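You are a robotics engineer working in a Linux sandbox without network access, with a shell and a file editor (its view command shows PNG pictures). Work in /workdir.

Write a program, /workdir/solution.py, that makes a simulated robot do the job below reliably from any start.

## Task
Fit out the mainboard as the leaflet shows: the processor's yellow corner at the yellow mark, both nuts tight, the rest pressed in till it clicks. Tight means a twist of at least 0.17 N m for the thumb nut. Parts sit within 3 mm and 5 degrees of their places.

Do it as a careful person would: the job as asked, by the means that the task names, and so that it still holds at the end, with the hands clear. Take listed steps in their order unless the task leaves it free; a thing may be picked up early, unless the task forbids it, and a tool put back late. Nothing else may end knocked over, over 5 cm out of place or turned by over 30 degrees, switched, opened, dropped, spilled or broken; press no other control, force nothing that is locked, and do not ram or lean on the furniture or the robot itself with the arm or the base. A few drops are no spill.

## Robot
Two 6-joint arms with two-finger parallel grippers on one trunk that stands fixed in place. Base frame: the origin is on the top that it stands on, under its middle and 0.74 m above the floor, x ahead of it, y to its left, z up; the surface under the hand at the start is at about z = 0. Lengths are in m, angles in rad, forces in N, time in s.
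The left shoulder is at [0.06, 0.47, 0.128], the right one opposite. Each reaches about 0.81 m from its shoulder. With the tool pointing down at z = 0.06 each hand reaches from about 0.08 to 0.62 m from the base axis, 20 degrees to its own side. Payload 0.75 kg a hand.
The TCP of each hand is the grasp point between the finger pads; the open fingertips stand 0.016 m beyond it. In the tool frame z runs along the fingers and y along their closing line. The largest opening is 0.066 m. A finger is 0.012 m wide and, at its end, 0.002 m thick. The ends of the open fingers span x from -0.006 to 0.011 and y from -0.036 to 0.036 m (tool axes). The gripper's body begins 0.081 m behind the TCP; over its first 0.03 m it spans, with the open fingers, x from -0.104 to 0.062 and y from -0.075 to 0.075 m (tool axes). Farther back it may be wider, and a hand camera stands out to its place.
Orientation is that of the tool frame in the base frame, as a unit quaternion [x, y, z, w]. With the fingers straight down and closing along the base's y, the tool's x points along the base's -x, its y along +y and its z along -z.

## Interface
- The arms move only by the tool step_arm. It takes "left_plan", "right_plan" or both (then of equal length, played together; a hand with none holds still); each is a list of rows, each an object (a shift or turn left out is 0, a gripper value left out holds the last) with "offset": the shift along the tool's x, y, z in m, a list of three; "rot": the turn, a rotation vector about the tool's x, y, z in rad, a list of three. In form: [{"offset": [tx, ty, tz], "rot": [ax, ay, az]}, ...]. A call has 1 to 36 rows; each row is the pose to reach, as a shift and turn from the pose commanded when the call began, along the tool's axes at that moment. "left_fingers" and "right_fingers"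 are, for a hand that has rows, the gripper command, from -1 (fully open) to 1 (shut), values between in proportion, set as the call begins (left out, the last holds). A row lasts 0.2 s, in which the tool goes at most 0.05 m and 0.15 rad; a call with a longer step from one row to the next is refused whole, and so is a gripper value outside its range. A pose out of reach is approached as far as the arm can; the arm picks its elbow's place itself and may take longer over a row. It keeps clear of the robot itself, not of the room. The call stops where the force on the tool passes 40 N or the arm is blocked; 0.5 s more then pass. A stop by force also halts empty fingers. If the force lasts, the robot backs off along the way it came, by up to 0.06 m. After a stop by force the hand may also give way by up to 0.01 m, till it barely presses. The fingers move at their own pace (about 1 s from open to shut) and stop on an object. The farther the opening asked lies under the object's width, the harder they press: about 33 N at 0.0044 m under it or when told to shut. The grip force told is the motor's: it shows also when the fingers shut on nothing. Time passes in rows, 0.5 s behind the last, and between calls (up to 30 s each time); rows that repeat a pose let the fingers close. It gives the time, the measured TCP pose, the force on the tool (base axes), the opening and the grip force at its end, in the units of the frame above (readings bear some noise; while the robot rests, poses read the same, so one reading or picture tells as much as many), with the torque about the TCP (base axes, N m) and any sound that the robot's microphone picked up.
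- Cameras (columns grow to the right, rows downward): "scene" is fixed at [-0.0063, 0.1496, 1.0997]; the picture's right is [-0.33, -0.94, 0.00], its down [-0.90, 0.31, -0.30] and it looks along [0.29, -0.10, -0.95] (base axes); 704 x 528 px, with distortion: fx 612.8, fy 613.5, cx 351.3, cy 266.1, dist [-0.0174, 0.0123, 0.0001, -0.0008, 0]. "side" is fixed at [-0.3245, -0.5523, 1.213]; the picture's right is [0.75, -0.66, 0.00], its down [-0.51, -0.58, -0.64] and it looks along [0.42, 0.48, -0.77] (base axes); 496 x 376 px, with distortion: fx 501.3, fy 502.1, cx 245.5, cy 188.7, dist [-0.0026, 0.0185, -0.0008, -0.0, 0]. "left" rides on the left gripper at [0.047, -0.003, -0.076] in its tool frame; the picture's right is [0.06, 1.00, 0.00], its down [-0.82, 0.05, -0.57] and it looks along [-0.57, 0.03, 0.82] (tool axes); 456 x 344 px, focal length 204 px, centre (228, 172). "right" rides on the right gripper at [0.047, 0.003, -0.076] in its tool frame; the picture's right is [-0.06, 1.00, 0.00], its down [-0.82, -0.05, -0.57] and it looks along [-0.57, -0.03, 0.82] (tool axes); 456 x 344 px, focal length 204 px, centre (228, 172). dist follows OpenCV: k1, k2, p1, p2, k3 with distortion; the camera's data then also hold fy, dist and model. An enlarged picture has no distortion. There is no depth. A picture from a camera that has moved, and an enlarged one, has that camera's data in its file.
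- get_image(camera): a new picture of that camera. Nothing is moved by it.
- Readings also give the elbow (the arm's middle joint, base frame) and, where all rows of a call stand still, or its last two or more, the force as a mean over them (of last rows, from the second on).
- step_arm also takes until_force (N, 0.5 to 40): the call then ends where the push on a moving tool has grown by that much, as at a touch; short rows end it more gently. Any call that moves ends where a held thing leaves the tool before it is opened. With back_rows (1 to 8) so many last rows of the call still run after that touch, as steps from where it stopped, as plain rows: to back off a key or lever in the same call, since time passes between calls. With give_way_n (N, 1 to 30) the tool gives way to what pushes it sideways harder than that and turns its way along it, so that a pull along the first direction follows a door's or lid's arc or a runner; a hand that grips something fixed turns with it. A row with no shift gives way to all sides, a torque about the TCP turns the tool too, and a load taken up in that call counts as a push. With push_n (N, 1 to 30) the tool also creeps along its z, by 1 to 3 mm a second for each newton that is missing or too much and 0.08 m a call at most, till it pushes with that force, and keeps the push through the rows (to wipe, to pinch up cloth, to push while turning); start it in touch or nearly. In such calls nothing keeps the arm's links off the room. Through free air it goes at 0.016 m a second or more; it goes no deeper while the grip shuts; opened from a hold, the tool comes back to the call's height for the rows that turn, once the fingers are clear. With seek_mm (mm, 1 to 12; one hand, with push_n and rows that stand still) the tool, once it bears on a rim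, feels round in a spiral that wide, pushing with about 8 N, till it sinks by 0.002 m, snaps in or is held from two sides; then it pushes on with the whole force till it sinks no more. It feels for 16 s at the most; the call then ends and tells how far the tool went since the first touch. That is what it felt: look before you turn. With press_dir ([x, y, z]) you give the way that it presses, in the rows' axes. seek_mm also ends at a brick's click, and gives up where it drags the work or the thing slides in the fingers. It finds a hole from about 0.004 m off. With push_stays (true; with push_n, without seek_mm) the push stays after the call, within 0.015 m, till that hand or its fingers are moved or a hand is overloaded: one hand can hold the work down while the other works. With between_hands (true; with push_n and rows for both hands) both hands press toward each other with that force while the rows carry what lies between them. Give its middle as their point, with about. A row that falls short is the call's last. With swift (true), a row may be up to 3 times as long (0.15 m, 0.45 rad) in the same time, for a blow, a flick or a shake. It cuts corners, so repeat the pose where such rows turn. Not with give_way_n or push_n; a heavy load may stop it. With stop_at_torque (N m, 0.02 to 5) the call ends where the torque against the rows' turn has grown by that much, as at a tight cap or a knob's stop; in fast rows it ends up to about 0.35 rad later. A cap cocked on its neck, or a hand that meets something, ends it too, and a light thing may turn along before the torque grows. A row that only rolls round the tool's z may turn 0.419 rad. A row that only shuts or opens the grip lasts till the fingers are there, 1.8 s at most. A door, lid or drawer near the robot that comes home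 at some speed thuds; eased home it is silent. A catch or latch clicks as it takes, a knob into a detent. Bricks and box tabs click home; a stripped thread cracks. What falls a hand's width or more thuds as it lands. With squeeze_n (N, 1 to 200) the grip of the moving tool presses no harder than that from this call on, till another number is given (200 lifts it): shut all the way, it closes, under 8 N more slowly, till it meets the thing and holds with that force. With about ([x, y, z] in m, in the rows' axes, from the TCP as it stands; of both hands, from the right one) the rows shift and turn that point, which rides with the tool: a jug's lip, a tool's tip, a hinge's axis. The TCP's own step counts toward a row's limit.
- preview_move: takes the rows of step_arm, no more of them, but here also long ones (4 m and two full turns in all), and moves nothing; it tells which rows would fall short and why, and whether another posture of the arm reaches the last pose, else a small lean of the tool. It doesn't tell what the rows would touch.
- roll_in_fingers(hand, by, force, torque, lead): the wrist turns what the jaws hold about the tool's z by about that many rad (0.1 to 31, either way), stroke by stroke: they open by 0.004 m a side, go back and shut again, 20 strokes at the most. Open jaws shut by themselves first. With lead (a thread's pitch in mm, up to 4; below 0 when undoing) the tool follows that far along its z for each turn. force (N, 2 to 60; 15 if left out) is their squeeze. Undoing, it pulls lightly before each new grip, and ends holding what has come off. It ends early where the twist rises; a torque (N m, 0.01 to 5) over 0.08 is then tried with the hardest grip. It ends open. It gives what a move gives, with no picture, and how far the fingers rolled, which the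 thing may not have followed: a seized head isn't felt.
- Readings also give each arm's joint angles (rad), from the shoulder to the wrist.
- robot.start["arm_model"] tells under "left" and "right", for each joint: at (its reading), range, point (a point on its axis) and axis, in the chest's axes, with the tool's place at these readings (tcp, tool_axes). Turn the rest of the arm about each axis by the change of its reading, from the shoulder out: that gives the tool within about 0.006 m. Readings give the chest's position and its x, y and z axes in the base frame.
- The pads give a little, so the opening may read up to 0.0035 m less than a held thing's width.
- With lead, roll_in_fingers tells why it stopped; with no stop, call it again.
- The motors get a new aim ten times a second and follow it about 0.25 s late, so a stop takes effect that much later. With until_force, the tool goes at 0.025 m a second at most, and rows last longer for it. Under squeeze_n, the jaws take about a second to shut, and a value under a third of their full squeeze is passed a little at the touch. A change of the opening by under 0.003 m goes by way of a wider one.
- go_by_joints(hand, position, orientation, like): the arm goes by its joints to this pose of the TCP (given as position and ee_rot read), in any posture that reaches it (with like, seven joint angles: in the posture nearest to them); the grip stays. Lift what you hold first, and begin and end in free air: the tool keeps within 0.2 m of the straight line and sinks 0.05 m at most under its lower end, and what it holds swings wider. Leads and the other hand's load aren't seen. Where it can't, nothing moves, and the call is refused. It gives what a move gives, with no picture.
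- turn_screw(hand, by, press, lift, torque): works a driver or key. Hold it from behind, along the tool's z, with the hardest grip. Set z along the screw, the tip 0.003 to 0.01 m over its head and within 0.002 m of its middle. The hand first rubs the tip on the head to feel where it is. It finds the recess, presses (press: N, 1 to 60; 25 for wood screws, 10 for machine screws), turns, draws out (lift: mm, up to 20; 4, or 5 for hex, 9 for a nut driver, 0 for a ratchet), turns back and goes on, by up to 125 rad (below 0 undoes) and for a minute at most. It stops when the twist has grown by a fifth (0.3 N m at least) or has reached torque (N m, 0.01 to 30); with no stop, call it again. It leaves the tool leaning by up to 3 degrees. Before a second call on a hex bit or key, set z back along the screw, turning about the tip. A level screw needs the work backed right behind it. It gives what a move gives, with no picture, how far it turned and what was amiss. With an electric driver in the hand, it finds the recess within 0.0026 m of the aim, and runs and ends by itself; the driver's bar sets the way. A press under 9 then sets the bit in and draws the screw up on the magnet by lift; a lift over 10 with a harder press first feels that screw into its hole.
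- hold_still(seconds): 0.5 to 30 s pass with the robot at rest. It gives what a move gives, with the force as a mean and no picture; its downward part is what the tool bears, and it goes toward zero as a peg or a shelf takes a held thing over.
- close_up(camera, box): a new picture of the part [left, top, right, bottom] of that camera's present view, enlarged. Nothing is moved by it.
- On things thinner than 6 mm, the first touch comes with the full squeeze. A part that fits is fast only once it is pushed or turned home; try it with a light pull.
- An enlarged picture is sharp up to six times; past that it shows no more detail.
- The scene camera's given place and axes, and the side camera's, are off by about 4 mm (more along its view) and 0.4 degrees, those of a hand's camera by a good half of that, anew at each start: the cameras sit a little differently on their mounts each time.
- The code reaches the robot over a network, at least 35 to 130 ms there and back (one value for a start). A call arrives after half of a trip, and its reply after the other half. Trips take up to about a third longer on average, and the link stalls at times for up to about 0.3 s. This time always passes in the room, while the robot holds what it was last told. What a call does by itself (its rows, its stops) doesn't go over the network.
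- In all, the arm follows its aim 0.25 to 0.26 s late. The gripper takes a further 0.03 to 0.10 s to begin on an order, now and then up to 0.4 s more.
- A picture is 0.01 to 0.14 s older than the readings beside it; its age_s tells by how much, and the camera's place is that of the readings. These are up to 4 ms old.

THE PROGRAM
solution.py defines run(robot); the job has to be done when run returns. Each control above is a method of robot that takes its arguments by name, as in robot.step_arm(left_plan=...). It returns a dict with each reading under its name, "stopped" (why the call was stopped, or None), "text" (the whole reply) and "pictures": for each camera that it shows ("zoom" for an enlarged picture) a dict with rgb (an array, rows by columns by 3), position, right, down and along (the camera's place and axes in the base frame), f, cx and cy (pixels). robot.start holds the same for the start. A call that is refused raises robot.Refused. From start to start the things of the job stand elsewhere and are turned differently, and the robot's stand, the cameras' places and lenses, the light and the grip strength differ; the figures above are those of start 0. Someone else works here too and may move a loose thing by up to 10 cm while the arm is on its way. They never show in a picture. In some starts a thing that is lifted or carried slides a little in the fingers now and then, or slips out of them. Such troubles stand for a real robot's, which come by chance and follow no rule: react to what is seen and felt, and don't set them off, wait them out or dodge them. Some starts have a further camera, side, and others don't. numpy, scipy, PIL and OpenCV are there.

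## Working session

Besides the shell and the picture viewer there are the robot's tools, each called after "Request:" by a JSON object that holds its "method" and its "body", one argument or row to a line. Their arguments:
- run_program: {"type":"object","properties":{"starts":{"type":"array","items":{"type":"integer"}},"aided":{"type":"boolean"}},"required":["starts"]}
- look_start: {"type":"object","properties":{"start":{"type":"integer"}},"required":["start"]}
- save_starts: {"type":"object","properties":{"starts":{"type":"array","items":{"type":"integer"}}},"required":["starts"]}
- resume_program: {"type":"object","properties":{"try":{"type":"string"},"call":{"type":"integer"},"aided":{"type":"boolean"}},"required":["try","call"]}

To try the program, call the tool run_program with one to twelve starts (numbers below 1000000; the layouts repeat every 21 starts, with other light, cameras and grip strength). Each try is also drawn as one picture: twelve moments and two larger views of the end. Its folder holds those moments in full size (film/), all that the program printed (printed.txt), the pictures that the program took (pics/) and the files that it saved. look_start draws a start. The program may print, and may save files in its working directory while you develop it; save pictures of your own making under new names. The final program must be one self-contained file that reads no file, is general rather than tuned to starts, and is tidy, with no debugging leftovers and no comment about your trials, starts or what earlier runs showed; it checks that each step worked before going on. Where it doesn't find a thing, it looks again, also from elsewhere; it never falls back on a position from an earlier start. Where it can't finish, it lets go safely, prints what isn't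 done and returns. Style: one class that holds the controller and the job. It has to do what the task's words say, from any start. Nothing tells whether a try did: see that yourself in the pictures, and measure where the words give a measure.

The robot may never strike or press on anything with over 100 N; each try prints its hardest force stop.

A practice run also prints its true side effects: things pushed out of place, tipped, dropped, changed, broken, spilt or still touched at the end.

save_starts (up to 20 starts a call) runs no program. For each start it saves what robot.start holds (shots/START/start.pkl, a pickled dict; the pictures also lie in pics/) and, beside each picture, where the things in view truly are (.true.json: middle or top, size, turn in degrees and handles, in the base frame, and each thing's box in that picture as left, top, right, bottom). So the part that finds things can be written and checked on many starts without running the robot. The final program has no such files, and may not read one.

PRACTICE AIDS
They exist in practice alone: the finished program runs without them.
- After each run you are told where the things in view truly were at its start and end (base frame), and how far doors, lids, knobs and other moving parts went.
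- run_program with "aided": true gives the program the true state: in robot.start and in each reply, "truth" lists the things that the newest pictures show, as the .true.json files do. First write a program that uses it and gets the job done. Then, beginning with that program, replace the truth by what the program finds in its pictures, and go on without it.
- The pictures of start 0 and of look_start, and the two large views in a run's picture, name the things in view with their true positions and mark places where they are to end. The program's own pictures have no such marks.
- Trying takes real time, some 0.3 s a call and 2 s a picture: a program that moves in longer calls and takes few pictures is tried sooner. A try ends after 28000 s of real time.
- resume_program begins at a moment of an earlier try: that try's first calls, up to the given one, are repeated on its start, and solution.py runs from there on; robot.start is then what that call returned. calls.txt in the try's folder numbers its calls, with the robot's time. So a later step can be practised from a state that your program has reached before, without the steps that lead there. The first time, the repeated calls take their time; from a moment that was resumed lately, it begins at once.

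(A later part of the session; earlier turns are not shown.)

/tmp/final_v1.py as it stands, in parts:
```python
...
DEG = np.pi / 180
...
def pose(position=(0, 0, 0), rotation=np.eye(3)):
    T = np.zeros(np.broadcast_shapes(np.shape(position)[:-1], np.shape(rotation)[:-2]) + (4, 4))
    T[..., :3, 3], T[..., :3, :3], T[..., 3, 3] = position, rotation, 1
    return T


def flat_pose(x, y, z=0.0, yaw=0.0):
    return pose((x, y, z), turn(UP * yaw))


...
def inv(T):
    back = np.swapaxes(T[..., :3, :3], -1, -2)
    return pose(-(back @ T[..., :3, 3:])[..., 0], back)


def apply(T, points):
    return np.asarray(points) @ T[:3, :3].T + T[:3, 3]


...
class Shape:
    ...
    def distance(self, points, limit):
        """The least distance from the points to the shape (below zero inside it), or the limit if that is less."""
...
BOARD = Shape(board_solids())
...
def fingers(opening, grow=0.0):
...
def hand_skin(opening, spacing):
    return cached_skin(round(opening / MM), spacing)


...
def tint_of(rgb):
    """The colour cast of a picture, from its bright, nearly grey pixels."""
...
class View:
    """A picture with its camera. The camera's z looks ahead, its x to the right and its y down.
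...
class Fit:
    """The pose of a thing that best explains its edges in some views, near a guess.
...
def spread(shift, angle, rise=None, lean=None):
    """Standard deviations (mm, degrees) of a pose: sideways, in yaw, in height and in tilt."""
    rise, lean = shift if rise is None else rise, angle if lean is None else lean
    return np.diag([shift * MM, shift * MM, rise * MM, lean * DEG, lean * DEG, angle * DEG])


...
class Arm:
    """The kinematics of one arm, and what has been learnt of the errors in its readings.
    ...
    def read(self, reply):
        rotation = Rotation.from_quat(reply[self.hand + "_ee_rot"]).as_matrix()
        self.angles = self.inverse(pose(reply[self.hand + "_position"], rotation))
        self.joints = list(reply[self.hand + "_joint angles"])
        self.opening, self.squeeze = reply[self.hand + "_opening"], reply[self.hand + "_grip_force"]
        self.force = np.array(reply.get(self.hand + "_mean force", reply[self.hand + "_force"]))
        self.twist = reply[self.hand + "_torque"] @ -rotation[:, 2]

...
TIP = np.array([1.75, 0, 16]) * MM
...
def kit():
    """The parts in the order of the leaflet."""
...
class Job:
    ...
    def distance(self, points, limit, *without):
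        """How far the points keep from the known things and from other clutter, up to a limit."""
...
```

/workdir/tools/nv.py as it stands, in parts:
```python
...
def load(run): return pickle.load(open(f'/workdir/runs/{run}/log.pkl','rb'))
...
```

Request:
{"method": "run_program", "body": {
  "starts": [20,60,68,73]
}}

```text
start 20: the program ran to its end; ended at 1745 s after 1082 calls; force stops 0; side effects: none; picture: runs/043_start20/film.png
truly, at the start (base frame, m): mainboard test rig middle [0.33, 0.17, 0.026], turned -90.0 degrees; processor middle [0.274, 0.363, 0.017], turned -118.0 degrees; processor cooler middle [0.123, 0.234, 0.021], turned 154.0 degrees; thumb nut middle [0.368, 0.318, 0.008], turned 94.0 degrees; thumb nut middle [0.465, 0.356, 0.008], turned -128.0 degrees; cooler fan middle [0.376, 0.429, 0.008], turned 50.0 degrees; memory module middle [0.332, -0.024, 0.028], turned -107.0 degrees; memory module middle [0.32, -0.062, 0.028], turned -107.0 degrees; network card middle [0.281, 0.036, 0.017], turned 174.0 degrees; sound card middle [0.142, -0.101, 0.015], turned 68.0 degrees; chip heat sink middle [0.262, 0.466, 0.008], turned -78.0 degrees; boot stick middle [0.31, -0.097, 0.029], turned -107.0 degrees; beeper middle [0.257, 0.306, 0.007], turned 159.0 degrees; arcade stick case middle [0.33, -0.44, 0.026], turned -90.0 degrees; leaflet middle [0.629, -0.44, 0.133], turned -90.0 degrees; shaft sleeve middle [0.395, -0.25, 0.016], turned -90.0 degrees
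truly, at the end (base frame, m): mainboard test rig middle [0.33, 0.17, 0.026], turned -90.0 degrees; processor middle [0.352, 0.192, 0.026], turned -90.0 degrees; processor cooler middle [0.351, 0.192, 0.05], turned 91.0 degrees; thumb nut middle [0.395, 0.192, 0.042], turned 79.0 degrees; thumb nut middle [0.309, 0.192, 0.042], turned -160.0 degrees; cooler fan middle [0.351, 0.192, 0.073], turned 2.0 degrees; memory module middle [0.349, 0.125, 0.039], turned -90.0 degrees; memory module middle [0.349, 0.095, 0.039], turned -90.0 degrees; network card middle [0.282, 0.206, 0.05], turned -90.0 degrees; sound card middle [0.254, 0.206, 0.049], turned -90.0 degrees; chip heat sink middle [0.261, 0.133, 0.029], turned 90.0 degrees; boot stick middle [0.262, 0.097, 0.046], turned 91.0 degrees; beeper middle [0.3, 0.149, 0.029], turned 128.0 degrees; address label middle [0.203, 0.645, 0.075], turned -90.0 degrees; label feeder middle [0.246, 0.645, 0.038], turned -90.0 degrees; switch box middle [0.045, 0.63, 0.009], turned -90.0 degrees
The processor is in.
The cooler is in.
The first nut took a twist of up to 0.46 N m.
The first nut is in.
The second nut took a twist of up to 0.44 N m.
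The second nut is in.
The beeper is in.
The fan is in.
The first memory module is in.
The second memory module is in.
Setback with the sound card: it is not where it was seen.
The sound card is in.
Setback with the network card: it does not go in.
The network card is in.
The heat sink is in.
Setback with the boot stick: it does not sit in its place.
The boot stick is in.
The mainboard is fitted out.

start 60: the program ran to its end; ended at 1577 s after 965 calls; force stops 11, the hardest at 52 N; side effects: none; picture: runs/043_start60/film.png
truly, at the start (base frame, m): mainboard test rig middle [0.355, 0.173, 0.026], turned -95.0 degrees; processor middle [0.198, 0.255, 0.017], turned -100.0 degrees; processor cooler middle [0.234, 0.488, 0.021], turned 98.0 degrees; thumb nut middle [0.4, 0.315, 0.008], turned -167.0 degrees; thumb nut middle [0.47, 0.361, 0.008], turned 25.0 degrees; cooler fan middle [0.344, 0.44, 0.008], turned 153.0 degrees; memory module middle [0.39, -0.02, 0.028], turned -84.0 degrees; memory module middle [0.395, -0.06, 0.028], turned -84.0 degrees; network card middle [0.141, -0.006, 0.006], turned 24.0 degrees; sound card middle [0.233, -0.151, 0.006], turned -6.0 degrees; chip heat sink middle [0.307, 0.318, 0.008], turned -100.0 degrees; boot stick middle [0.399, -0.096, 0.029], turned -84.0 degrees; beeper middle [0.093, 0.318, 0.007], turned 13.0 degrees; arcade stick case middle [0.33, -0.44, 0.026], turned -90.0 degrees; leaflet middle [0.629, -0.44, 0.133], turned -90.0 degrees; shaft sleeve middle [0.395, -0.25, 0.016], turned -90.0 degrees
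truly, at the end (base frame, m): mainboard test rig middle [0.355, 0.173, 0.026], turned -95.0 degrees; processor middle [0.379, 0.194, 0.026], turned -95.0 degrees; processor cooler middle [0.378, 0.194, 0.05], turned 87.0 degrees; thumb nut middle [0.336, 0.197, 0.042], turned -171.0 degrees; thumb nut middle [0.422, 0.19, 0.042], turned -32.0 degrees; cooler fan middle [0.378, 0.194, 0.073], turned 177.0 degrees; memory module middle [0.369, 0.127, 0.039], turned -95.0 degrees; memory module middle [0.367, 0.097, 0.039], turned -95.0 degrees; network card middle [0.311, 0.214, 0.049], turned -95.0 degrees; sound card middle [0.283, 0.216, 0.049], turned -95.0 degrees; chip heat sink middle [0.284, 0.142, 0.029], turned 85.0 degrees; boot stick middle [0.282, 0.106, 0.046], turned 85.0 degrees; beeper middle [0.324, 0.155, 0.029], turned 69.0 degrees; address label middle [0.203, 0.645, 0.075], turned -90.0 degrees; label feeder middle [0.246, 0.645, 0.038], turned -90.0 degrees; switch box middle [0.045, 0.63, 0.009], turned -90.0 degrees
The processor is in.
The cooler is in.
The first nut took a twist of up to 0.41 N m.
The first nut is in.
The second nut took a twist of up to 0.43 N m.
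The second nut is in.
The beeper is in.
The fan is in.
The first memory module is in.
The second memory module is in.
The sound card is in.
The network card is in.
Setback with the heat sink: it does not go in.
The heat sink is in.
The boot stick is in.
The mainboard is fitted out.

start 68: the program ran to its end; ended at 1669 s after 880 calls; force stops 0; side effects: none; picture: runs/043_start68/film.png
truly, at the start (base frame, m): mainboard test rig middle [0.372, 0.17, 0.026], turned -77.0 degrees; processor middle [0.18, 0.249, 0.017], turned -107.0 degrees; processor cooler middle [0.363, 0.35, 0.021], turned -99.0 degrees; thumb nut middle [0.449, 0.381, 0.008], turned 161.0 degrees; thumb nut middle [0.421, 0.456, 0.008], turned -41.0 degrees; cooler fan middle [0.291, 0.485, 0.008], turned -71.0 degrees; memory module middle [0.377, -0.023, 0.028], turned -80.0 degrees; memory module middle [0.384, -0.062, 0.028], turned -80.0 degrees; network card middle [0.188, -0.09, 0.006], turned 28.0 degrees; sound card middle [0.149, -0.028, 0.006], turned 20.0 degrees; chip heat sink middle [0.548, 0.476, 0.008], turned -88.0 degrees; boot stick middle [0.39, -0.098, 0.029], turned -80.0 degrees; beeper middle [0.512, 0.382, 0.007], turned 86.0 degrees; arcade stick case middle [0.33, -0.44, 0.026], turned -90.0 degrees; leaflet middle [0.629, -0.44, 0.133], turned -90.0 degrees; shaft sleeve middle [0.395, -0.25, 0.016], turned -90.0 degrees
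truly, at the end (base frame, m): mainboard test rig middle [0.372, 0.17, 0.026], turned -77.0 degrees; processor middle [0.389, 0.196, 0.026], turned -77.0 degrees; processor cooler middle [0.388, 0.196, 0.05], turned -76.0 degrees; thumb nut middle [0.431, 0.206, 0.042], turned 138.0 degrees; thumb nut middle [0.347, 0.187, 0.042], turned -68.0 degrees; cooler fan middle [0.388, 0.196, 0.073], turned -165.0 degrees; memory module middle [0.4, 0.13, 0.039], turned -77.0 degrees; memory module middle [0.407, 0.101, 0.039], turned -77.0 degrees; network card middle [0.317, 0.195, 0.05], turned -77.0 degrees; sound card middle [0.29, 0.188, 0.049], turned -77.0 degrees; chip heat sink middle [0.313, 0.118, 0.029], turned -77.0 degrees; boot stick middle [0.322, 0.084, 0.046], turned -77.0 degrees; beeper middle [0.347, 0.143, 0.029], turned 39.0 degrees; address label middle [0.203, 0.645, 0.075], turned -90.0 degrees; label feeder middle [0.246, 0.645, 0.038], turned -90.0 degrees; switch box middle [0.045, 0.63, 0.009], turned -90.0 degrees
The processor is in.
The cooler is in.
The first nut took a twist of up to 0.53 N m.
The first nut is in.
The second nut took a twist of up to 0.59 N m.
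The second nut is in.
The beeper is in.
The fan is in.
The first memory module is in.
The second memory module is in.
The network card is in.
Setback with the sound card: it does not sit in its place.
Setback with the sound card: it is nowhere to be seen.
The sound card is in.
The heat sink is in.
The boot stick is in.
The mainboard is fitted out.

start 73: the program ran to its end; ended at 1257 s after 763 calls; force stops 0; side effects: none; picture: runs/043_start73/film.png
truly, at the start (base frame, m): mainboard test rig middle [0.301, 0.174, 0.026], turned -78.0 degrees; processor middle [0.332, 0.373, 0.017], turned -94.0 degrees; processor cooler middle [0.092, 0.298, 0.021], turned 177.0 degrees; thumb nut middle [0.466, 0.284, 0.008], turned 34.0 degrees; thumb nut middle [0.595, 0.43, 0.008], turned 19.0 degrees; cooler fan middle [0.449, 0.356, 0.008], turned -8.0 degrees; memory module middle [0.376, -0.029, 0.028], turned -85.0 degrees; memory module middle [0.379, -0.068, 0.028], turned -85.0 degrees; network card middle [0.486, -0.117, 0.014], turned -144.0 degrees; sound card middle [0.161, -0.038, 0.006], turned -35.0 degrees; chip heat sink middle [0.211, 0.414, 0.008], turned -56.0 degrees; boot stick middle [0.382, -0.104, 0.029], turned -85.0 degrees; beeper middle [0.369, 0.422, 0.007], turned 140.0 degrees; card holder middle [0.349, -0.061, 0.008], turned -85.0 degrees; processor rest middle [0.332, 0.373, 0.007], turned -94.0 degrees; ball top middle [0.33, -0.175, 0.016], turned -90.0 degrees
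truly, at the end (base frame, m): mainboard test rig middle [0.301, 0.174, 0.026], turned -78.0 degrees; processor middle [0.318, 0.2, 0.026], turned -78.0 degrees; processor cooler middle [0.317, 0.2, 0.05], turned -77.0 degrees; thumb nut middle [0.36, 0.209, 0.042], turned 48.0 degrees; thumb nut middle [0.276, 0.192, 0.042], turned 106.0 degrees; cooler fan middle [0.317, 0.2, 0.073], turned -77.0 degrees; memory module middle [0.334, 0.105, 0.039], turned -78.0 degrees; memory module middle [0.328, 0.134, 0.04], turned -78.0 degrees; network card middle [0.246, 0.201, 0.049], turned -78.0 degrees; sound card middle [0.219, 0.195, 0.049], turned -78.0 degrees; chip heat sink middle [0.241, 0.124, 0.029], turned 102.0 degrees; boot stick middle [0.249, 0.089, 0.045], turned 102.0 degrees; beeper middle [0.276, 0.148, 0.029], turned 90.0 degrees; address label middle [0.203, 0.645, 0.075], turned -90.0 degrees; label feeder middle [0.246, 0.645, 0.038], turned -90.0 degrees; switch box middle [0.045, 0.63, 0.009], turned -90.0 degrees
The processor is in.
The cooler is in.
The first nut took a twist of up to 0.40 N m.
The first nut is in.
The second nut took a twist of up to 0.62 N m.
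The second nut is in.
The beeper is in.
The fan is in.
The first memory module is in.
The second memory module is in.
The network card is in.
The sound card is in.
The heat sink is in.
The boot stick is in.
The mainboard is fitted out.
```

View /workdir/runs/043_start60/film.png

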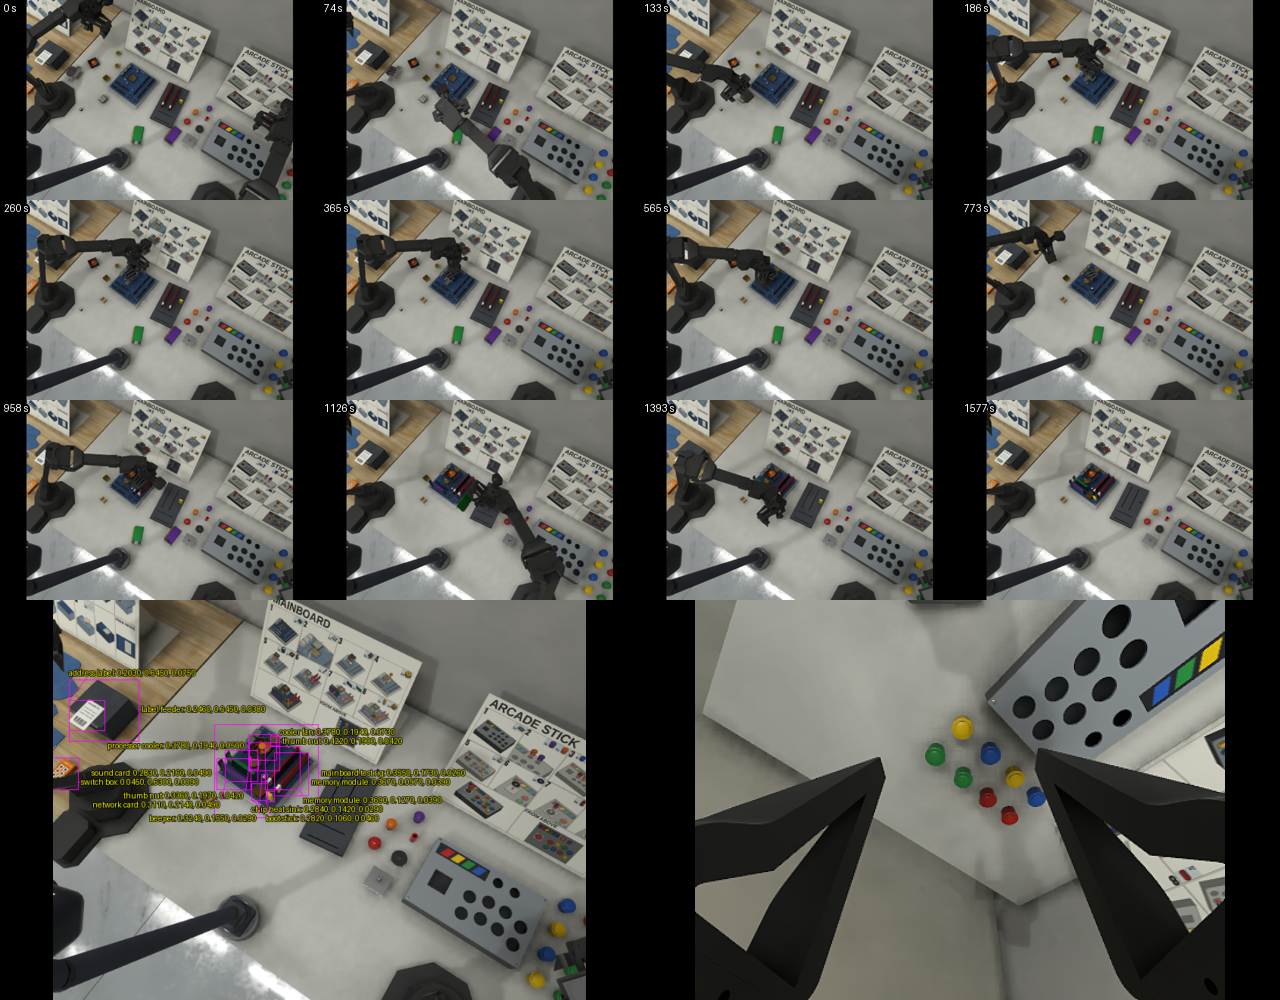

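```bash
cd /workdir; ls runs/043_start60 runs/043_start60/film; ls runs/043_start60/pics | wc -l; ls runs/043_start60/pics | tail -150 | grep png | tr '\n' ' '; grep -v -E "step_arm$|close_up$|go_by_joints$" runs/043_start60/calls.txt | head -20; cat runs/043_start60/printed.txt | tail -5
```

```text
runs/043_start60:
calls.txt
film
film.png
pics
printed.txt
solution.py

runs/043_start60/film:
00_0s.png
01_74s.png
02_133s.png
03_186s.png
04_260s.png
05_365s.png
06_565s.png
07_773s.png
08_958s.png
09_1126s.png
10_1393s.png
11_1577s.png
438
709_zoom.png 712_zoom.png 724_zoom.png 725_zoom.png 727_zoom.png 732_zoom.png 734_zoom.png 741_zoom.png 743_zoom.png 745_zoom.png 755_zoom.png 756_zoom.png 758_zoom.png 759_zoom.png 775_zoom.png 776_zoom.png 779_zoom.png 788_zoom.png 789_zoom.png 791_zoom.png 793_zoom.png 795_zoom.png 801_zoom.png 802_zoom.png 807_zoom.png 808_zoom.png 814_zoom.png 815_zoom.png 817_zoom.png 818_zoom.png 825_zoom.png 826_zoom.png 830_zoom.png 831_zoom.png 836_zoom.png 837_zoom.png 842_zoom.png 843_zoom.png 852_zoom.png 853_zoom.png 858_zoom.png 859_zoom.png 868_zoom.png 869_zoom.png 874_zoom.png 875_zoom.png 885_zoom.png 886_zoom.png 891_zoom.png 892_zoom.png 901_zoom.png 902_zoom.png 907_zoom.png 908_zoom.png 924_zoom.png 927_zoom.png 930_zoom.png 932_zoom.png 943_zoom.png 945_zoom.png 947_zoom.png 949_zoom.png 955_zoom.png 956_zoom.png 958_zoom.png 959_zoom.png 970_zoom.png 971_zoom.png 973_zoom.png 976_zoom.png 978_zoom.png 987_zoom.png 988_zoom.png 993_zoom.png 994_zoom.png The network card is in.
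Setback with the heat sink: it does not go in.
The heat sink is in.
The boot stick is in.
The mainboard is fitted out.
```

```bash
cd /workdir && cat > /tmp/sheet.py <<'EOF'
import sys, cv2, numpy as np, glob, os
run=sys.argv[1]; ids=sys.argv[2:]; W=int(os.environ.get('W',400)); C=int(os.environ.get('C',4))
if len(ids)==1 and '-' in ids[0]:
    a,b=map(int,ids[0].split('-')); ids=sorted(int(os.path.basename(f).split('_')[0]) for f in glob.glob(f'/workdir/runs/{run}/pics/*.png')); ids=[i for i in ids if a<=i<=b]
ims=[]
for i in ids:
    f=glob.glob(f'/workdir/runs/{run}/pics/{int(i):03d}_*.png')[0]; im=cv2.resize(cv2.imread(f),(W,W*3//4),interpolation=cv2.INTER_AREA); cv2.putText(im,str(i),(4,18),0,.6,(0,255,255),2); ims.append(im)
while len(ims)%C: ims.append(0*ims[0])
cv2.imwrite('/tmp/a.png',np.vstack([np.hstack(ims[k:k+C]) for k in range(0,len(ims),C)]))
EOF
python3 /tmp/sheet.py 043_start60 795 801 802 807 808 815 818 826 843 885 886 892 908 947 955 956; sed -n 770,900p runs/043_start60/calls.txt | awk '{printf "%s:%s:%s ", $1,$2,substr($4,1,1)}'; cat runs/043_start60/pics/802_zoom.json
```

```text
770:1258.5:c 771:1258.6:c 772:1261.7:s 773:1262.8:s 774:1263.8:s 775:1263.9:c 776:1264.0:c 777:1266.7:s 778:1268.0:s 779:1269.4:s 780:1270.9:s 781:1271.0:c 782:1271.2:c 783:1274.3:s 784:1275.3:s 785:1276.4:s 786:1277.6:s 787:1277.8:c 788:1277.9:c 789:1280.4:s 790:1281.5:s 791:1282.5:s 792:1283.5:s 793:1284.5:s 794:1285.9:s 795:1286.9:s 796:1288.4:s 797:1288.5:c 798:1288.7:c 799:1291.8:s 800:1292.8:s 801:1293.8:s 802:1294.8:s 803:1294.9:c 804:1295.0:c 805:1297.8:s 806:1298.9:s 807:1299.9:s 808:1300.9:s 809:1302.0:s 810:1303.5:s 811:1304.6:s 812:1306.0:s 813:1306.2:c 814:1306.3:c 815:1309.4:s 816:1310.4:s 817:1311.4:s 818:1312.5:s 819:1312.6:c 820:1312.7:c 821:1315.2:s 822:1316.2:s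 823:1317.3:s 824:1318.3:s 825:1319.3:s 826:1320.9:s 827:1321.9:s 828:1323.6:s 829:1323.7:c 830:1323.8:c 831:1326.9:s 832:1328.3:s 833:1329.6:s 834:1330.6:s 835:1330.7:c 836:1330.9:c 837:1333.6:s 838:1334.8:s 839:1335.9:s 840:1336.9:s 841:1337.8:s 842:1339.6:s 843:1340.6:s 844:1342.2:s 845:1342.3:c 846:1342.4:c 847:1345.5:s 848:1346.7:s 849:1347.7:s 850:1348.7:s 851:1348.9:c 852:1349.0:c 853:1351.6:s 854:1352.6:s 855:1353.6:s 856:1354.7:s 857:1355.8:s 858:1357.4:s 859:1358.5:s 860:1360.8:s 861:1369.6:s 862:1371.8:s 863:1373.5:s 864:1374.5:s 865:1376.0:s 866:1377.8:s 867:1381.7:s 868:1381.8:c 869:1393.0:s 870:1393.1:c 871:1407.3:s 872:1409.1:s 873:1409.2:c 874:1411.1:s 875:1411.2:c 876:1412.8:s 877:1413.8:s 878:1415.9:s 879:1417.7:s 880:1424.3:s 881:1426.0:s 882:1427.0:s 883:1428.4:s 884:1430.3:s 885:1436.2:s 886:1436.3:c 887:1447.2:s 888:1447.4:c 889:1462.4:s 890:1462.5:c 891:1464.4:s 892:1464.5:c 893:1466.1:s 894:1468.2:s 895:1470.0:s 896:1477.3:s 897:1477.4:c 898:1477.5:c 899:1480.6:s 900:1480.8:c {"position": [0.2493, 0.1601, 0.1564], "right": [0.0146, -0.998, 0.0615], "down": [-0.998, -0.0183, -0.0603], "along": [0.0614, -0.0605, -0.9963], "f": 503.7, "cx": 220.6, "cy": 309.4, "age_s": 0.036}
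```

View /tmp/a.png

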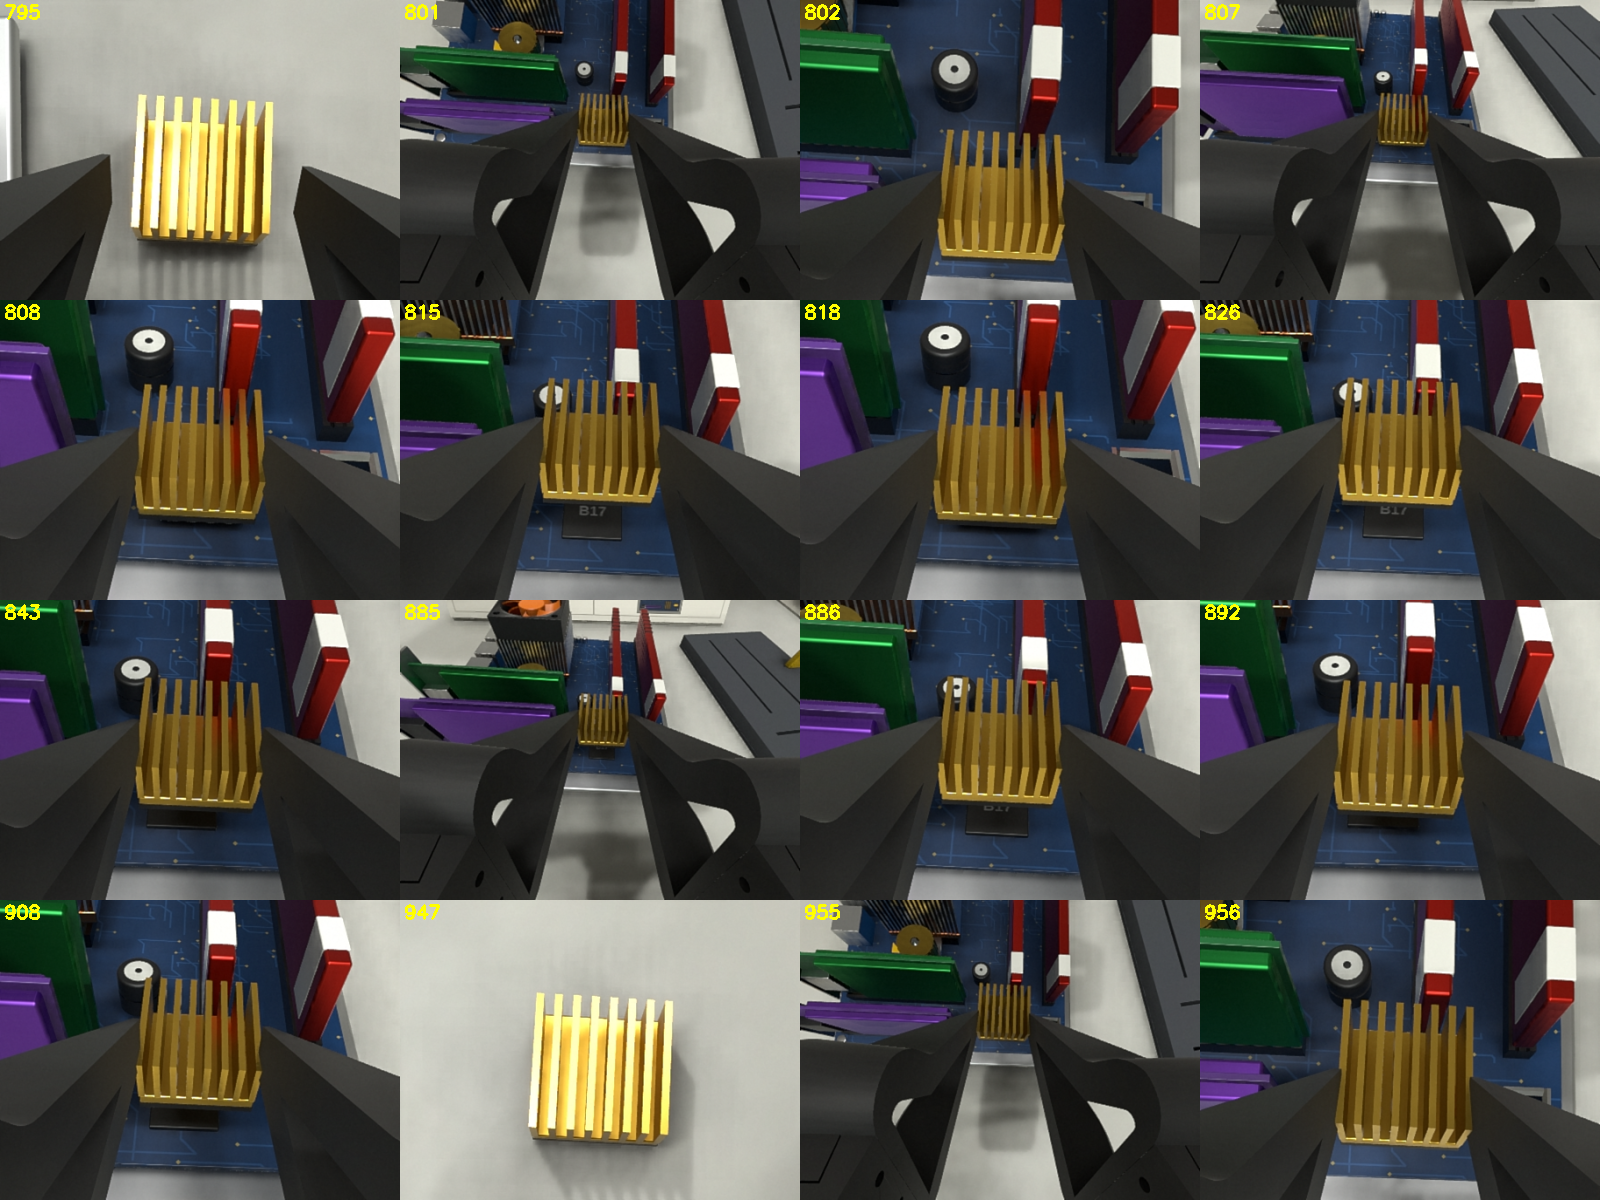

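```bash
cd /workdir && cat > /tmp/v1.py <<'EOF'
import sys, json, glob, pickle, os
exec(open('/tmp/final_v1.py').read())
np.set_printoptions(precision=1,suppress=True,linewidth=200)
def pic(run,i):
    f=glob.glob(f'/workdir/runs/{run}/pics/{i:03d}_*.png')[0]; d=json.load(open(f[:-3]+'json')); d['rgb']=cv2.imread(f)[...,::-1]; return d
if __name__=='__main__':
    run='043_start60'; st=pickle.load(open('/workdir/shots/18/start.pkl','rb')); arm=Arm('left',st)
    B=flat_pose(.355,.173,0,-95*DEG); K=kit(); tint=tint_of(pic(run,801)['rgb'])
    prev=None
    for i in [801,807,814,817,825,830,836,842,852,858,868,874,885,891,901,907,955,958]:
        v=[View(pic(run,j),tint) for j in (i,i+1)]
        C=v[0].pose; T=C@inv(arm.mount)
        for w in v: w.blinds=[(fingers(.027,1.5),T)]
        seated=[(p.shape,p.seats[0]) for p in K[:10]]
        g=B if prev is None else prev
        f=Fit(v[:1],BOARD,g,spread(8,3),[(s,g@P) for s,P in seated],3000); f=Fit(v,BOARD,f.pose,spread(2,1),[(s,f.pose@P) for s,P in seated],0); prev=f.pose
        L=inv(f.pose)@T
        sk=apply(L,hand_skin(.027,3))
        ds=[p.shape.distance(apply(inv(p.seats[0]),sk),.03)*1e3 for p in K[5:10]]
        print(i,'%.2f'%f.score,'tip',apply(L,TIP)*1e3,'z',np.round(L[:3,2],2)*100,'y',np.round(L[:3,1],2)*100,'clear fan,ram,ram,net,snd',np.array(ds))
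EOF
OMP_NUM_THREADS=1 python3 /tmp/v1.py
```

```text
801 0.53 tip [ 33.5 -76.8  59.4] z [ -0.  66. -75.] y [100.   0.   0.] clear fan,ram,ram,net,snd [30.  25.4 30.  23.8  5.3]
807 0.37 tip [ 34.1 -75.3  41.3] z [ -2.  89. -45.] y [100.   1.  -2.] clear fan,ram,ram,net,snd [30.  24.7 30.  24.1  7.2]
814 0.47 tip [ 35.  -75.5  65.3] z [ -1.  89. -45.] y [100.   1.  -1.] clear fan,ram,ram,net,snd [30.  28.  30.  24.7  8.6]
817 0.36 tip [ 34.7 -76.7  41.1] z [ -1.  89. -46.] y [100.   0.  -2.] clear fan,ram,ram,net,snd [30.  26.1 30.  25.5  8.2]
825 0.46 tip [ 34.8 -76.8  65.2] z [ -1.  89. -45.] y [100.   0.  -2.] clear fan,ram,ram,net,snd [30.  29.1 30.  25.7  8.8]
830 0.35 tip [ 35.2 -76.2  41.2] z [ -1.  89. -45.] y [100.  -0.  -2.] clear fan,ram,ram,net,snd [30.  25.7 30.  25.3  8.5]
836 0.47 tip [ 35.1 -75.9  66. ] z [ -1.  89. -45.] y [100.   1.  -1.] clear fan,ram,ram,net,snd [30.  28.6 30.  25.2  8.8]
842 0.38 tip [ 38.2 -76.3  50.8] z [ -0.  92. -39.] y [100.  -0.  -1.] clear fan,ram,ram,net,snd [30.  26.3 30.  27.2 11.4]
852 0.44 tip [ 34.5 -76.3  63.3] z [ -1.  91. -41.] y [100.   1.  -1.] clear fan,ram,ram,net,snd [30.  28.  30.  25.3  8. ]
858 0.38 tip [ 36.6 -76.5  51.1] z [ -1.  92. -39.] y [100.  -0.  -2.] clear fan,ram,ram,net,snd [30.  26.3 30.  26.5 10. ]
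868 0.44 tip [ 33.9 -74.6  63. ] z [ -1.  91. -41.] y [100.   1.  -0.] clear fan,ram,ram,net,snd [30.  26.3 30.  23.6  7.1]
874 0.40 tip [ 36.5 -74.9  50.5] z [ -1.  92. -39.] y [100.   0.  -1.] clear fan,ram,ram,net,snd [30.  24.6 30.  25.1  9.3]
885 0.46 tip [ 33.6 -77.4  61.3] z [ -2.  91. -41.] y [100.   1.  -1.] clear fan,ram,ram,net,snd [30.  28.2 30.  25.9  7.7]
891 0.38 tip [ 37.9 -78.   50.1] z [  0.  92. -40.] y [100.  -1.  -2.] clear fan,ram,ram,net,snd [30.  28.1 30.  28.4 11.8]
901 0.45 tip [ 34.2 -75.   63.2] z [ -1.  91. -40.] y [100.   1.  -1.] clear fan,ram,ram,net,snd [30.  26.7 30.  24.   7.5]
907 0.41 tip [ 37.5 -75.3  50.8] z [  0.  92. -39.] y [100.  -0.  -1.] clear fan,ram,ram,net,snd [30.  25.3 30.  25.9 10.3]
955 0.48 tip [ 35.2 -77.6  61.4] z [  1.  67. -75.] y [100.  -1.   0.] clear fan,ram,ram,net,snd [30.  27.  30.  25.1  7.6]
958 0.46 tip [ 35.3 -74.6  36.3] z [  0.  67. -74.] y [100.  -0.   0.] clear fan,ram,ram,net,snd [30.  22.7 30.  22.8  4.9]
```

```bash
cd /workdir && grep -h "reply" runs/04*/log.txt runs/039*/log.txt | sed 's/^\[[^]]*\]//' | sed 's/[0-9.]\+/N/g' | cut -c1-200 | sort | uniq -c | sort -rn | head -20; cat >> /tmp/v1.py <<'EOF'
        print('    lowest %.1f'%(apply(L,hand_skin(.027,3))[:,2].min()*1e3))
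EOF
OMP_NUM_THREADS=1 python3 /tmp/v1.py | grep lowest | tr '\n' ' '
```

```text
     94    reply step_arm None | heard: snap
     19    reply step_arm None | heard: thud
      3    reply step_arm None | right hand out of reach, approached as far as the arm can: row N (row N: the arm would meet the robot's body; short by N m and N rad)
      3    reply step_arm None | left hand out of reach, approached as far as the arm can: row N (row N: the arm would meet the robot's body; short by N m and N rad)
      2    reply step_arm stopped in row N (left hand): the held thing left the tool; the commanded pose is now the measured one | stopped in row N (left hand): the held thing left the tool; the commanded pos
      1    reply step_arm None | right hand out of reach, approached as far as the arm can: row N (row N: the arm can't take that pose from this posture; short by N m and N rad)
    lowest 56.2     lowest -11.0     lowest 12.0     lowest -10.5     lowest 12.3     lowest -11.4     lowest 12.7     lowest -11.3     lowest 3.7     lowest -11.6     lowest 3.5     lowest -11.4     lowest 2.1     lowest -11.6     lowest 3.1     lowest -11.4     lowest 58.3     lowest 33.1 
```

View /workdir/runs/043_start68/film.png

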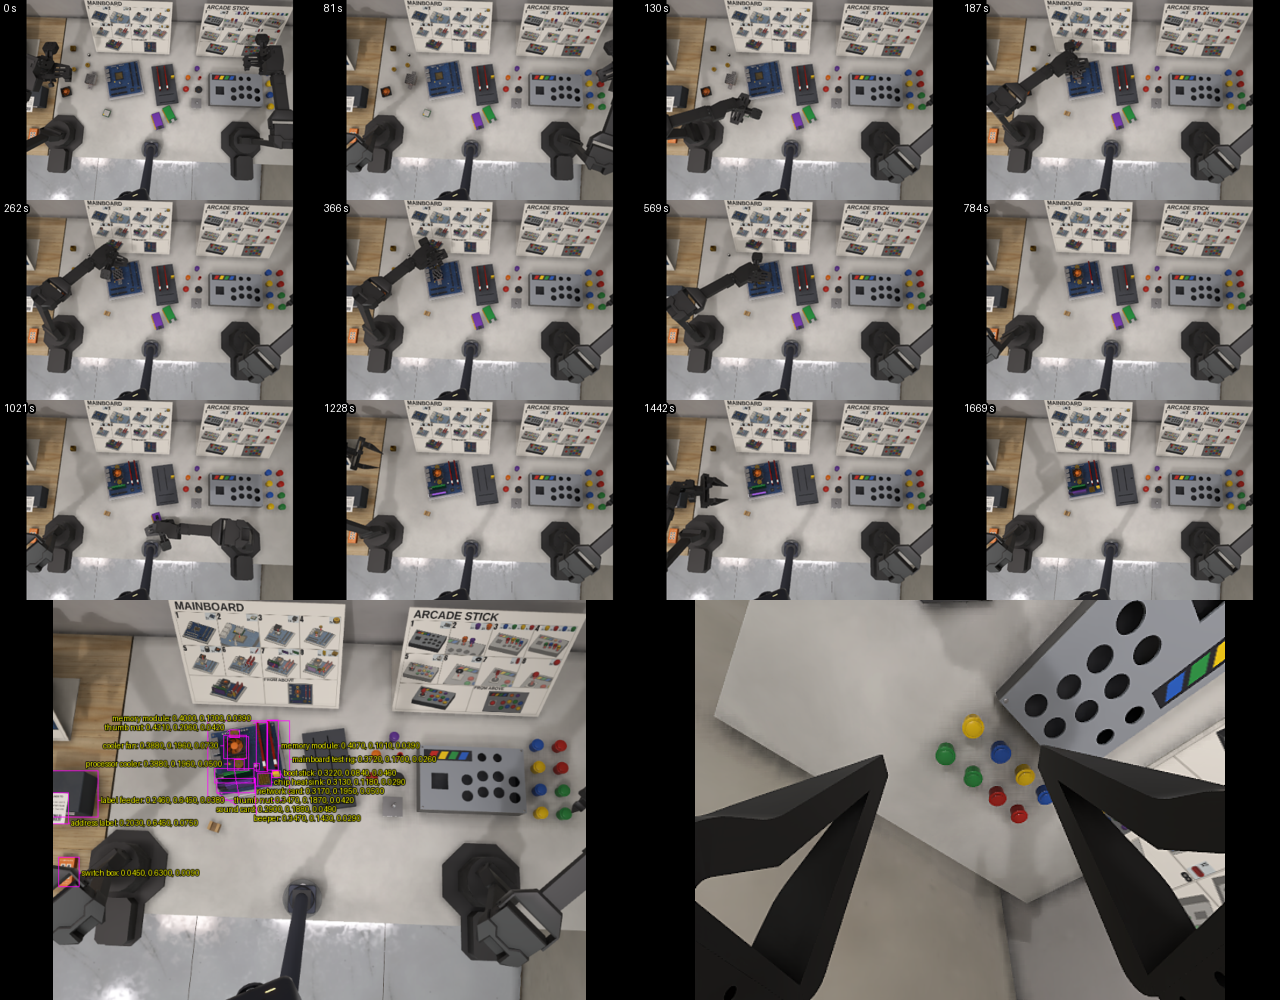

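```bash
cd /workdir && ls runs/043_start68/pics | grep png | sed 's/_zoom.png//' | sort -n | tail -130 | tr '\n' ' '
```

```text
698 700 702 704 707 708 709 710 711 715 716 717 718 719 721 722 723 724 725 726 727 728 729 730 733 734 735 736 737 738 739 740 741 742 744 745 746 747 748 749 750 751 752 753 755 758 760 762 763 764 765 766 767 768 769 770 771 773 774 775 776 777 778 779 780 781 782 787 788 789 790 791 794 795 796 797 798 800 801 802 804 805 806 807 808 809 810 812 814 816 818 820 827 828 831 832 849 850 852 863 864 866 869 871 876 877 880 881 891 892 894 896 898 903 904 909 910 922 923 925 926 927 928 929 930 931 932 933 934 935 
```

```bash
cd /workdir && ls runs/043_start68/pics | grep png | sed 's/_zoom.png//' | sort -n | awk '$1>640 && $1<700' | tr '\n' ' '; python3 /tmp/sheet.py 043_start68 $(ls runs/043_start68/pics | grep png | sed 's/_zoom.png//' | sort -n | awk '$1>664 && $1<705' | tail -16 | tr '\n' ' ') 755 758 760 800
```

```text
642 647 649 656 659 661 672 673 678 679 694 695 697 698 
```

View /tmp/a.png

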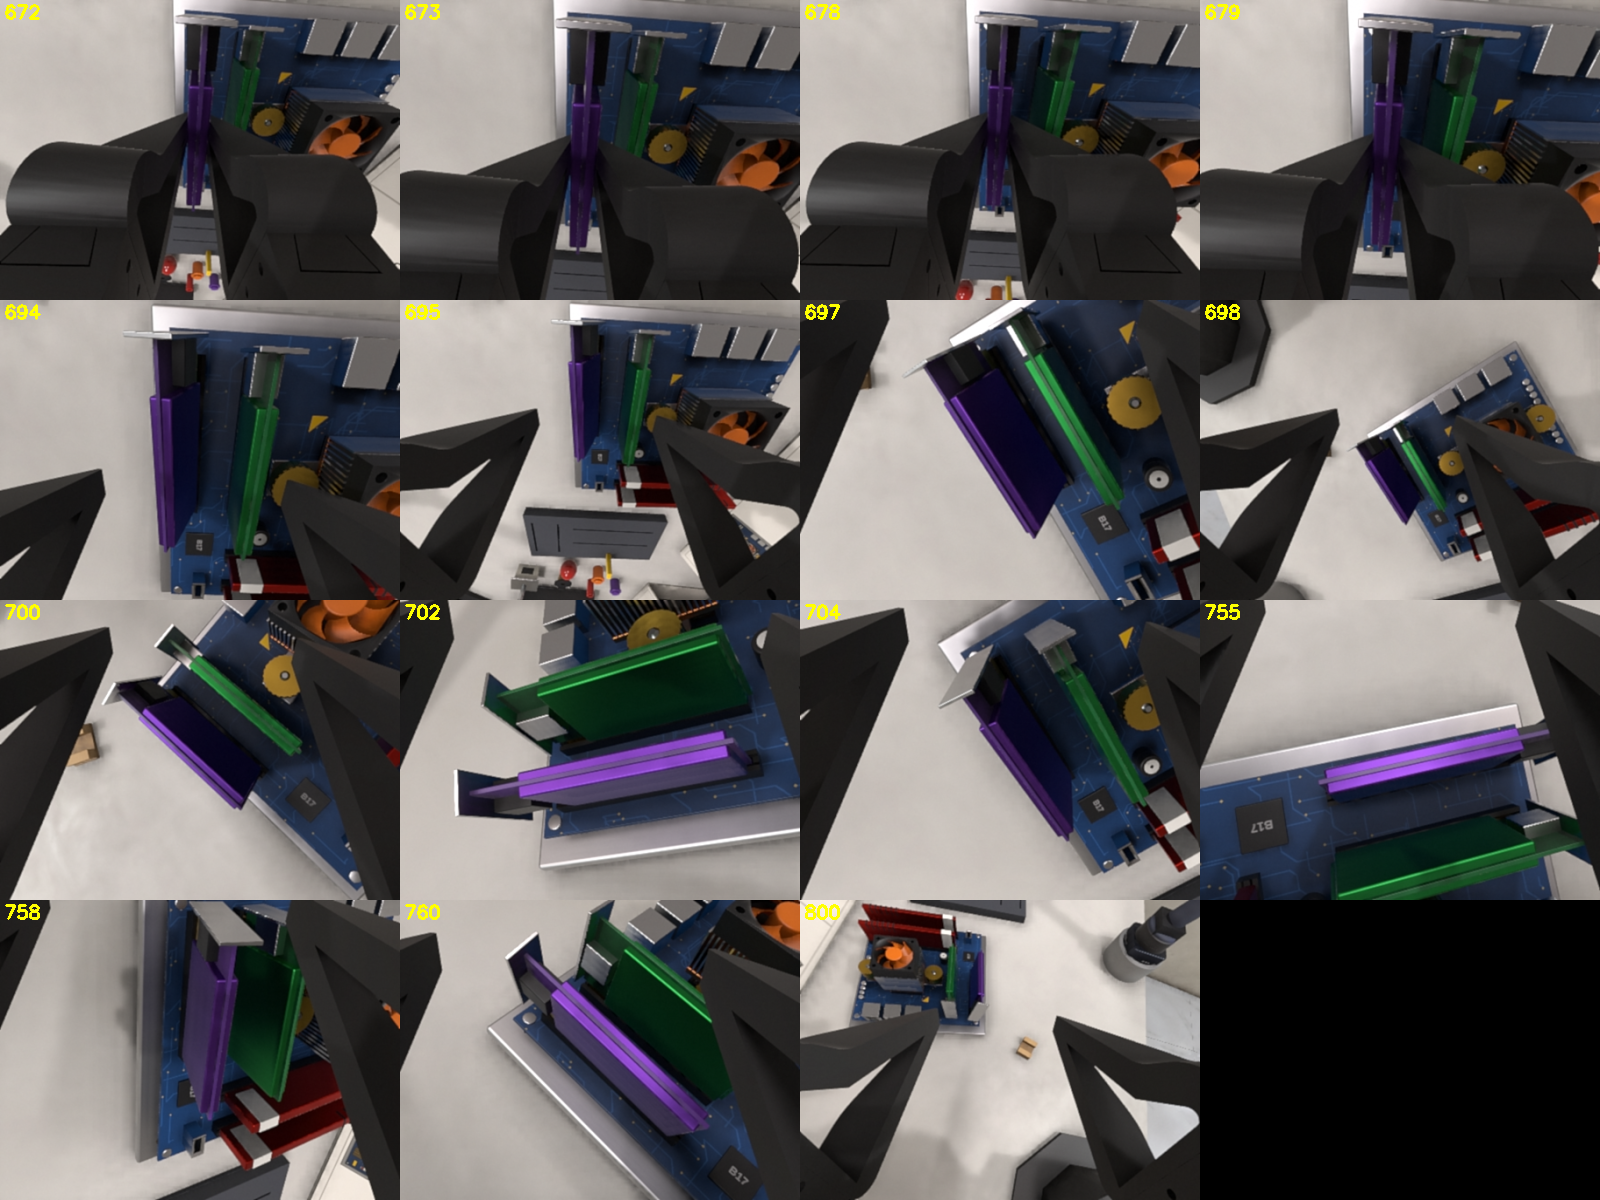

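```bash
cd /workdir && ls runs/043_start20/pics | grep png | sed 's/_zoom.png//' | sort -n | awk '$1>620' | tr '\n' ' '; echo; ls runs/043_start20/film
```

```text
623 624 625 626 627 628 629 632 637 639 648 652 654 665 666 671 672 688 689 691 702 703 705 707 709 723 725 729 731 736 739 741 754 755 757 758 765 766 769 770 775 776 779 780 800 801 806 807 823 824 829 830 843 844 849 850 866 867 872 873 884 885 889 890 920 923 924 925 926 927 928 929 932 934 938 940 949 951 953 967 968 972 973 989 990 992 1002 1003 1005 1007 1009 1017 1018 1024 1025 1036 1037 1039 1041 1043 1049 1050 1055 1056 1070 1071 1073 1074 1076 1079 1080 1081 1082 1083 1084 1085 1088 1090 1092 1094 1103 1104 1109 1110 1125 1126 1128 1129 1130 1131 1132 1133 1134 1135 1136 1137 1138 
00_0s.png
01_80s.png
02_142s.png
03_201s.png
04_282s.png
05_392s.png
06_603s.png
07_824s.png
08_1030s.png
09_1205s.png
10_1490s.png
11_1745s.png
```

View /workdir/runs/043_start20/film.png

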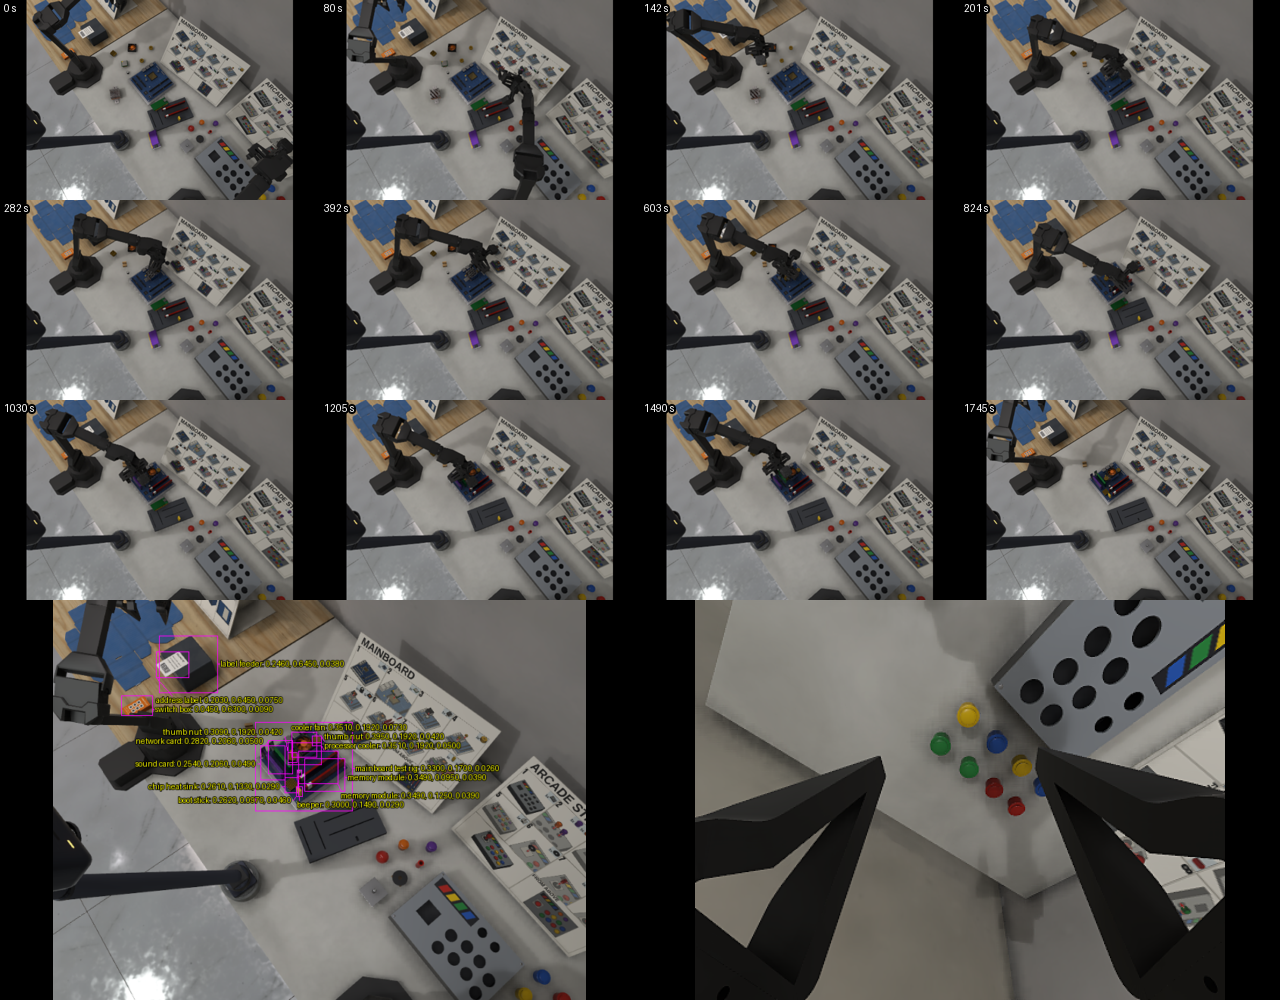

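```bash
cd /workdir && python3 /tmp/sheet.py 043_start20 741 755 758 766 780 807 873 890 968 973 1050 1056 1070 1073 1076 1088 1090 1094 1104 1125
```

```text
(no output)
```

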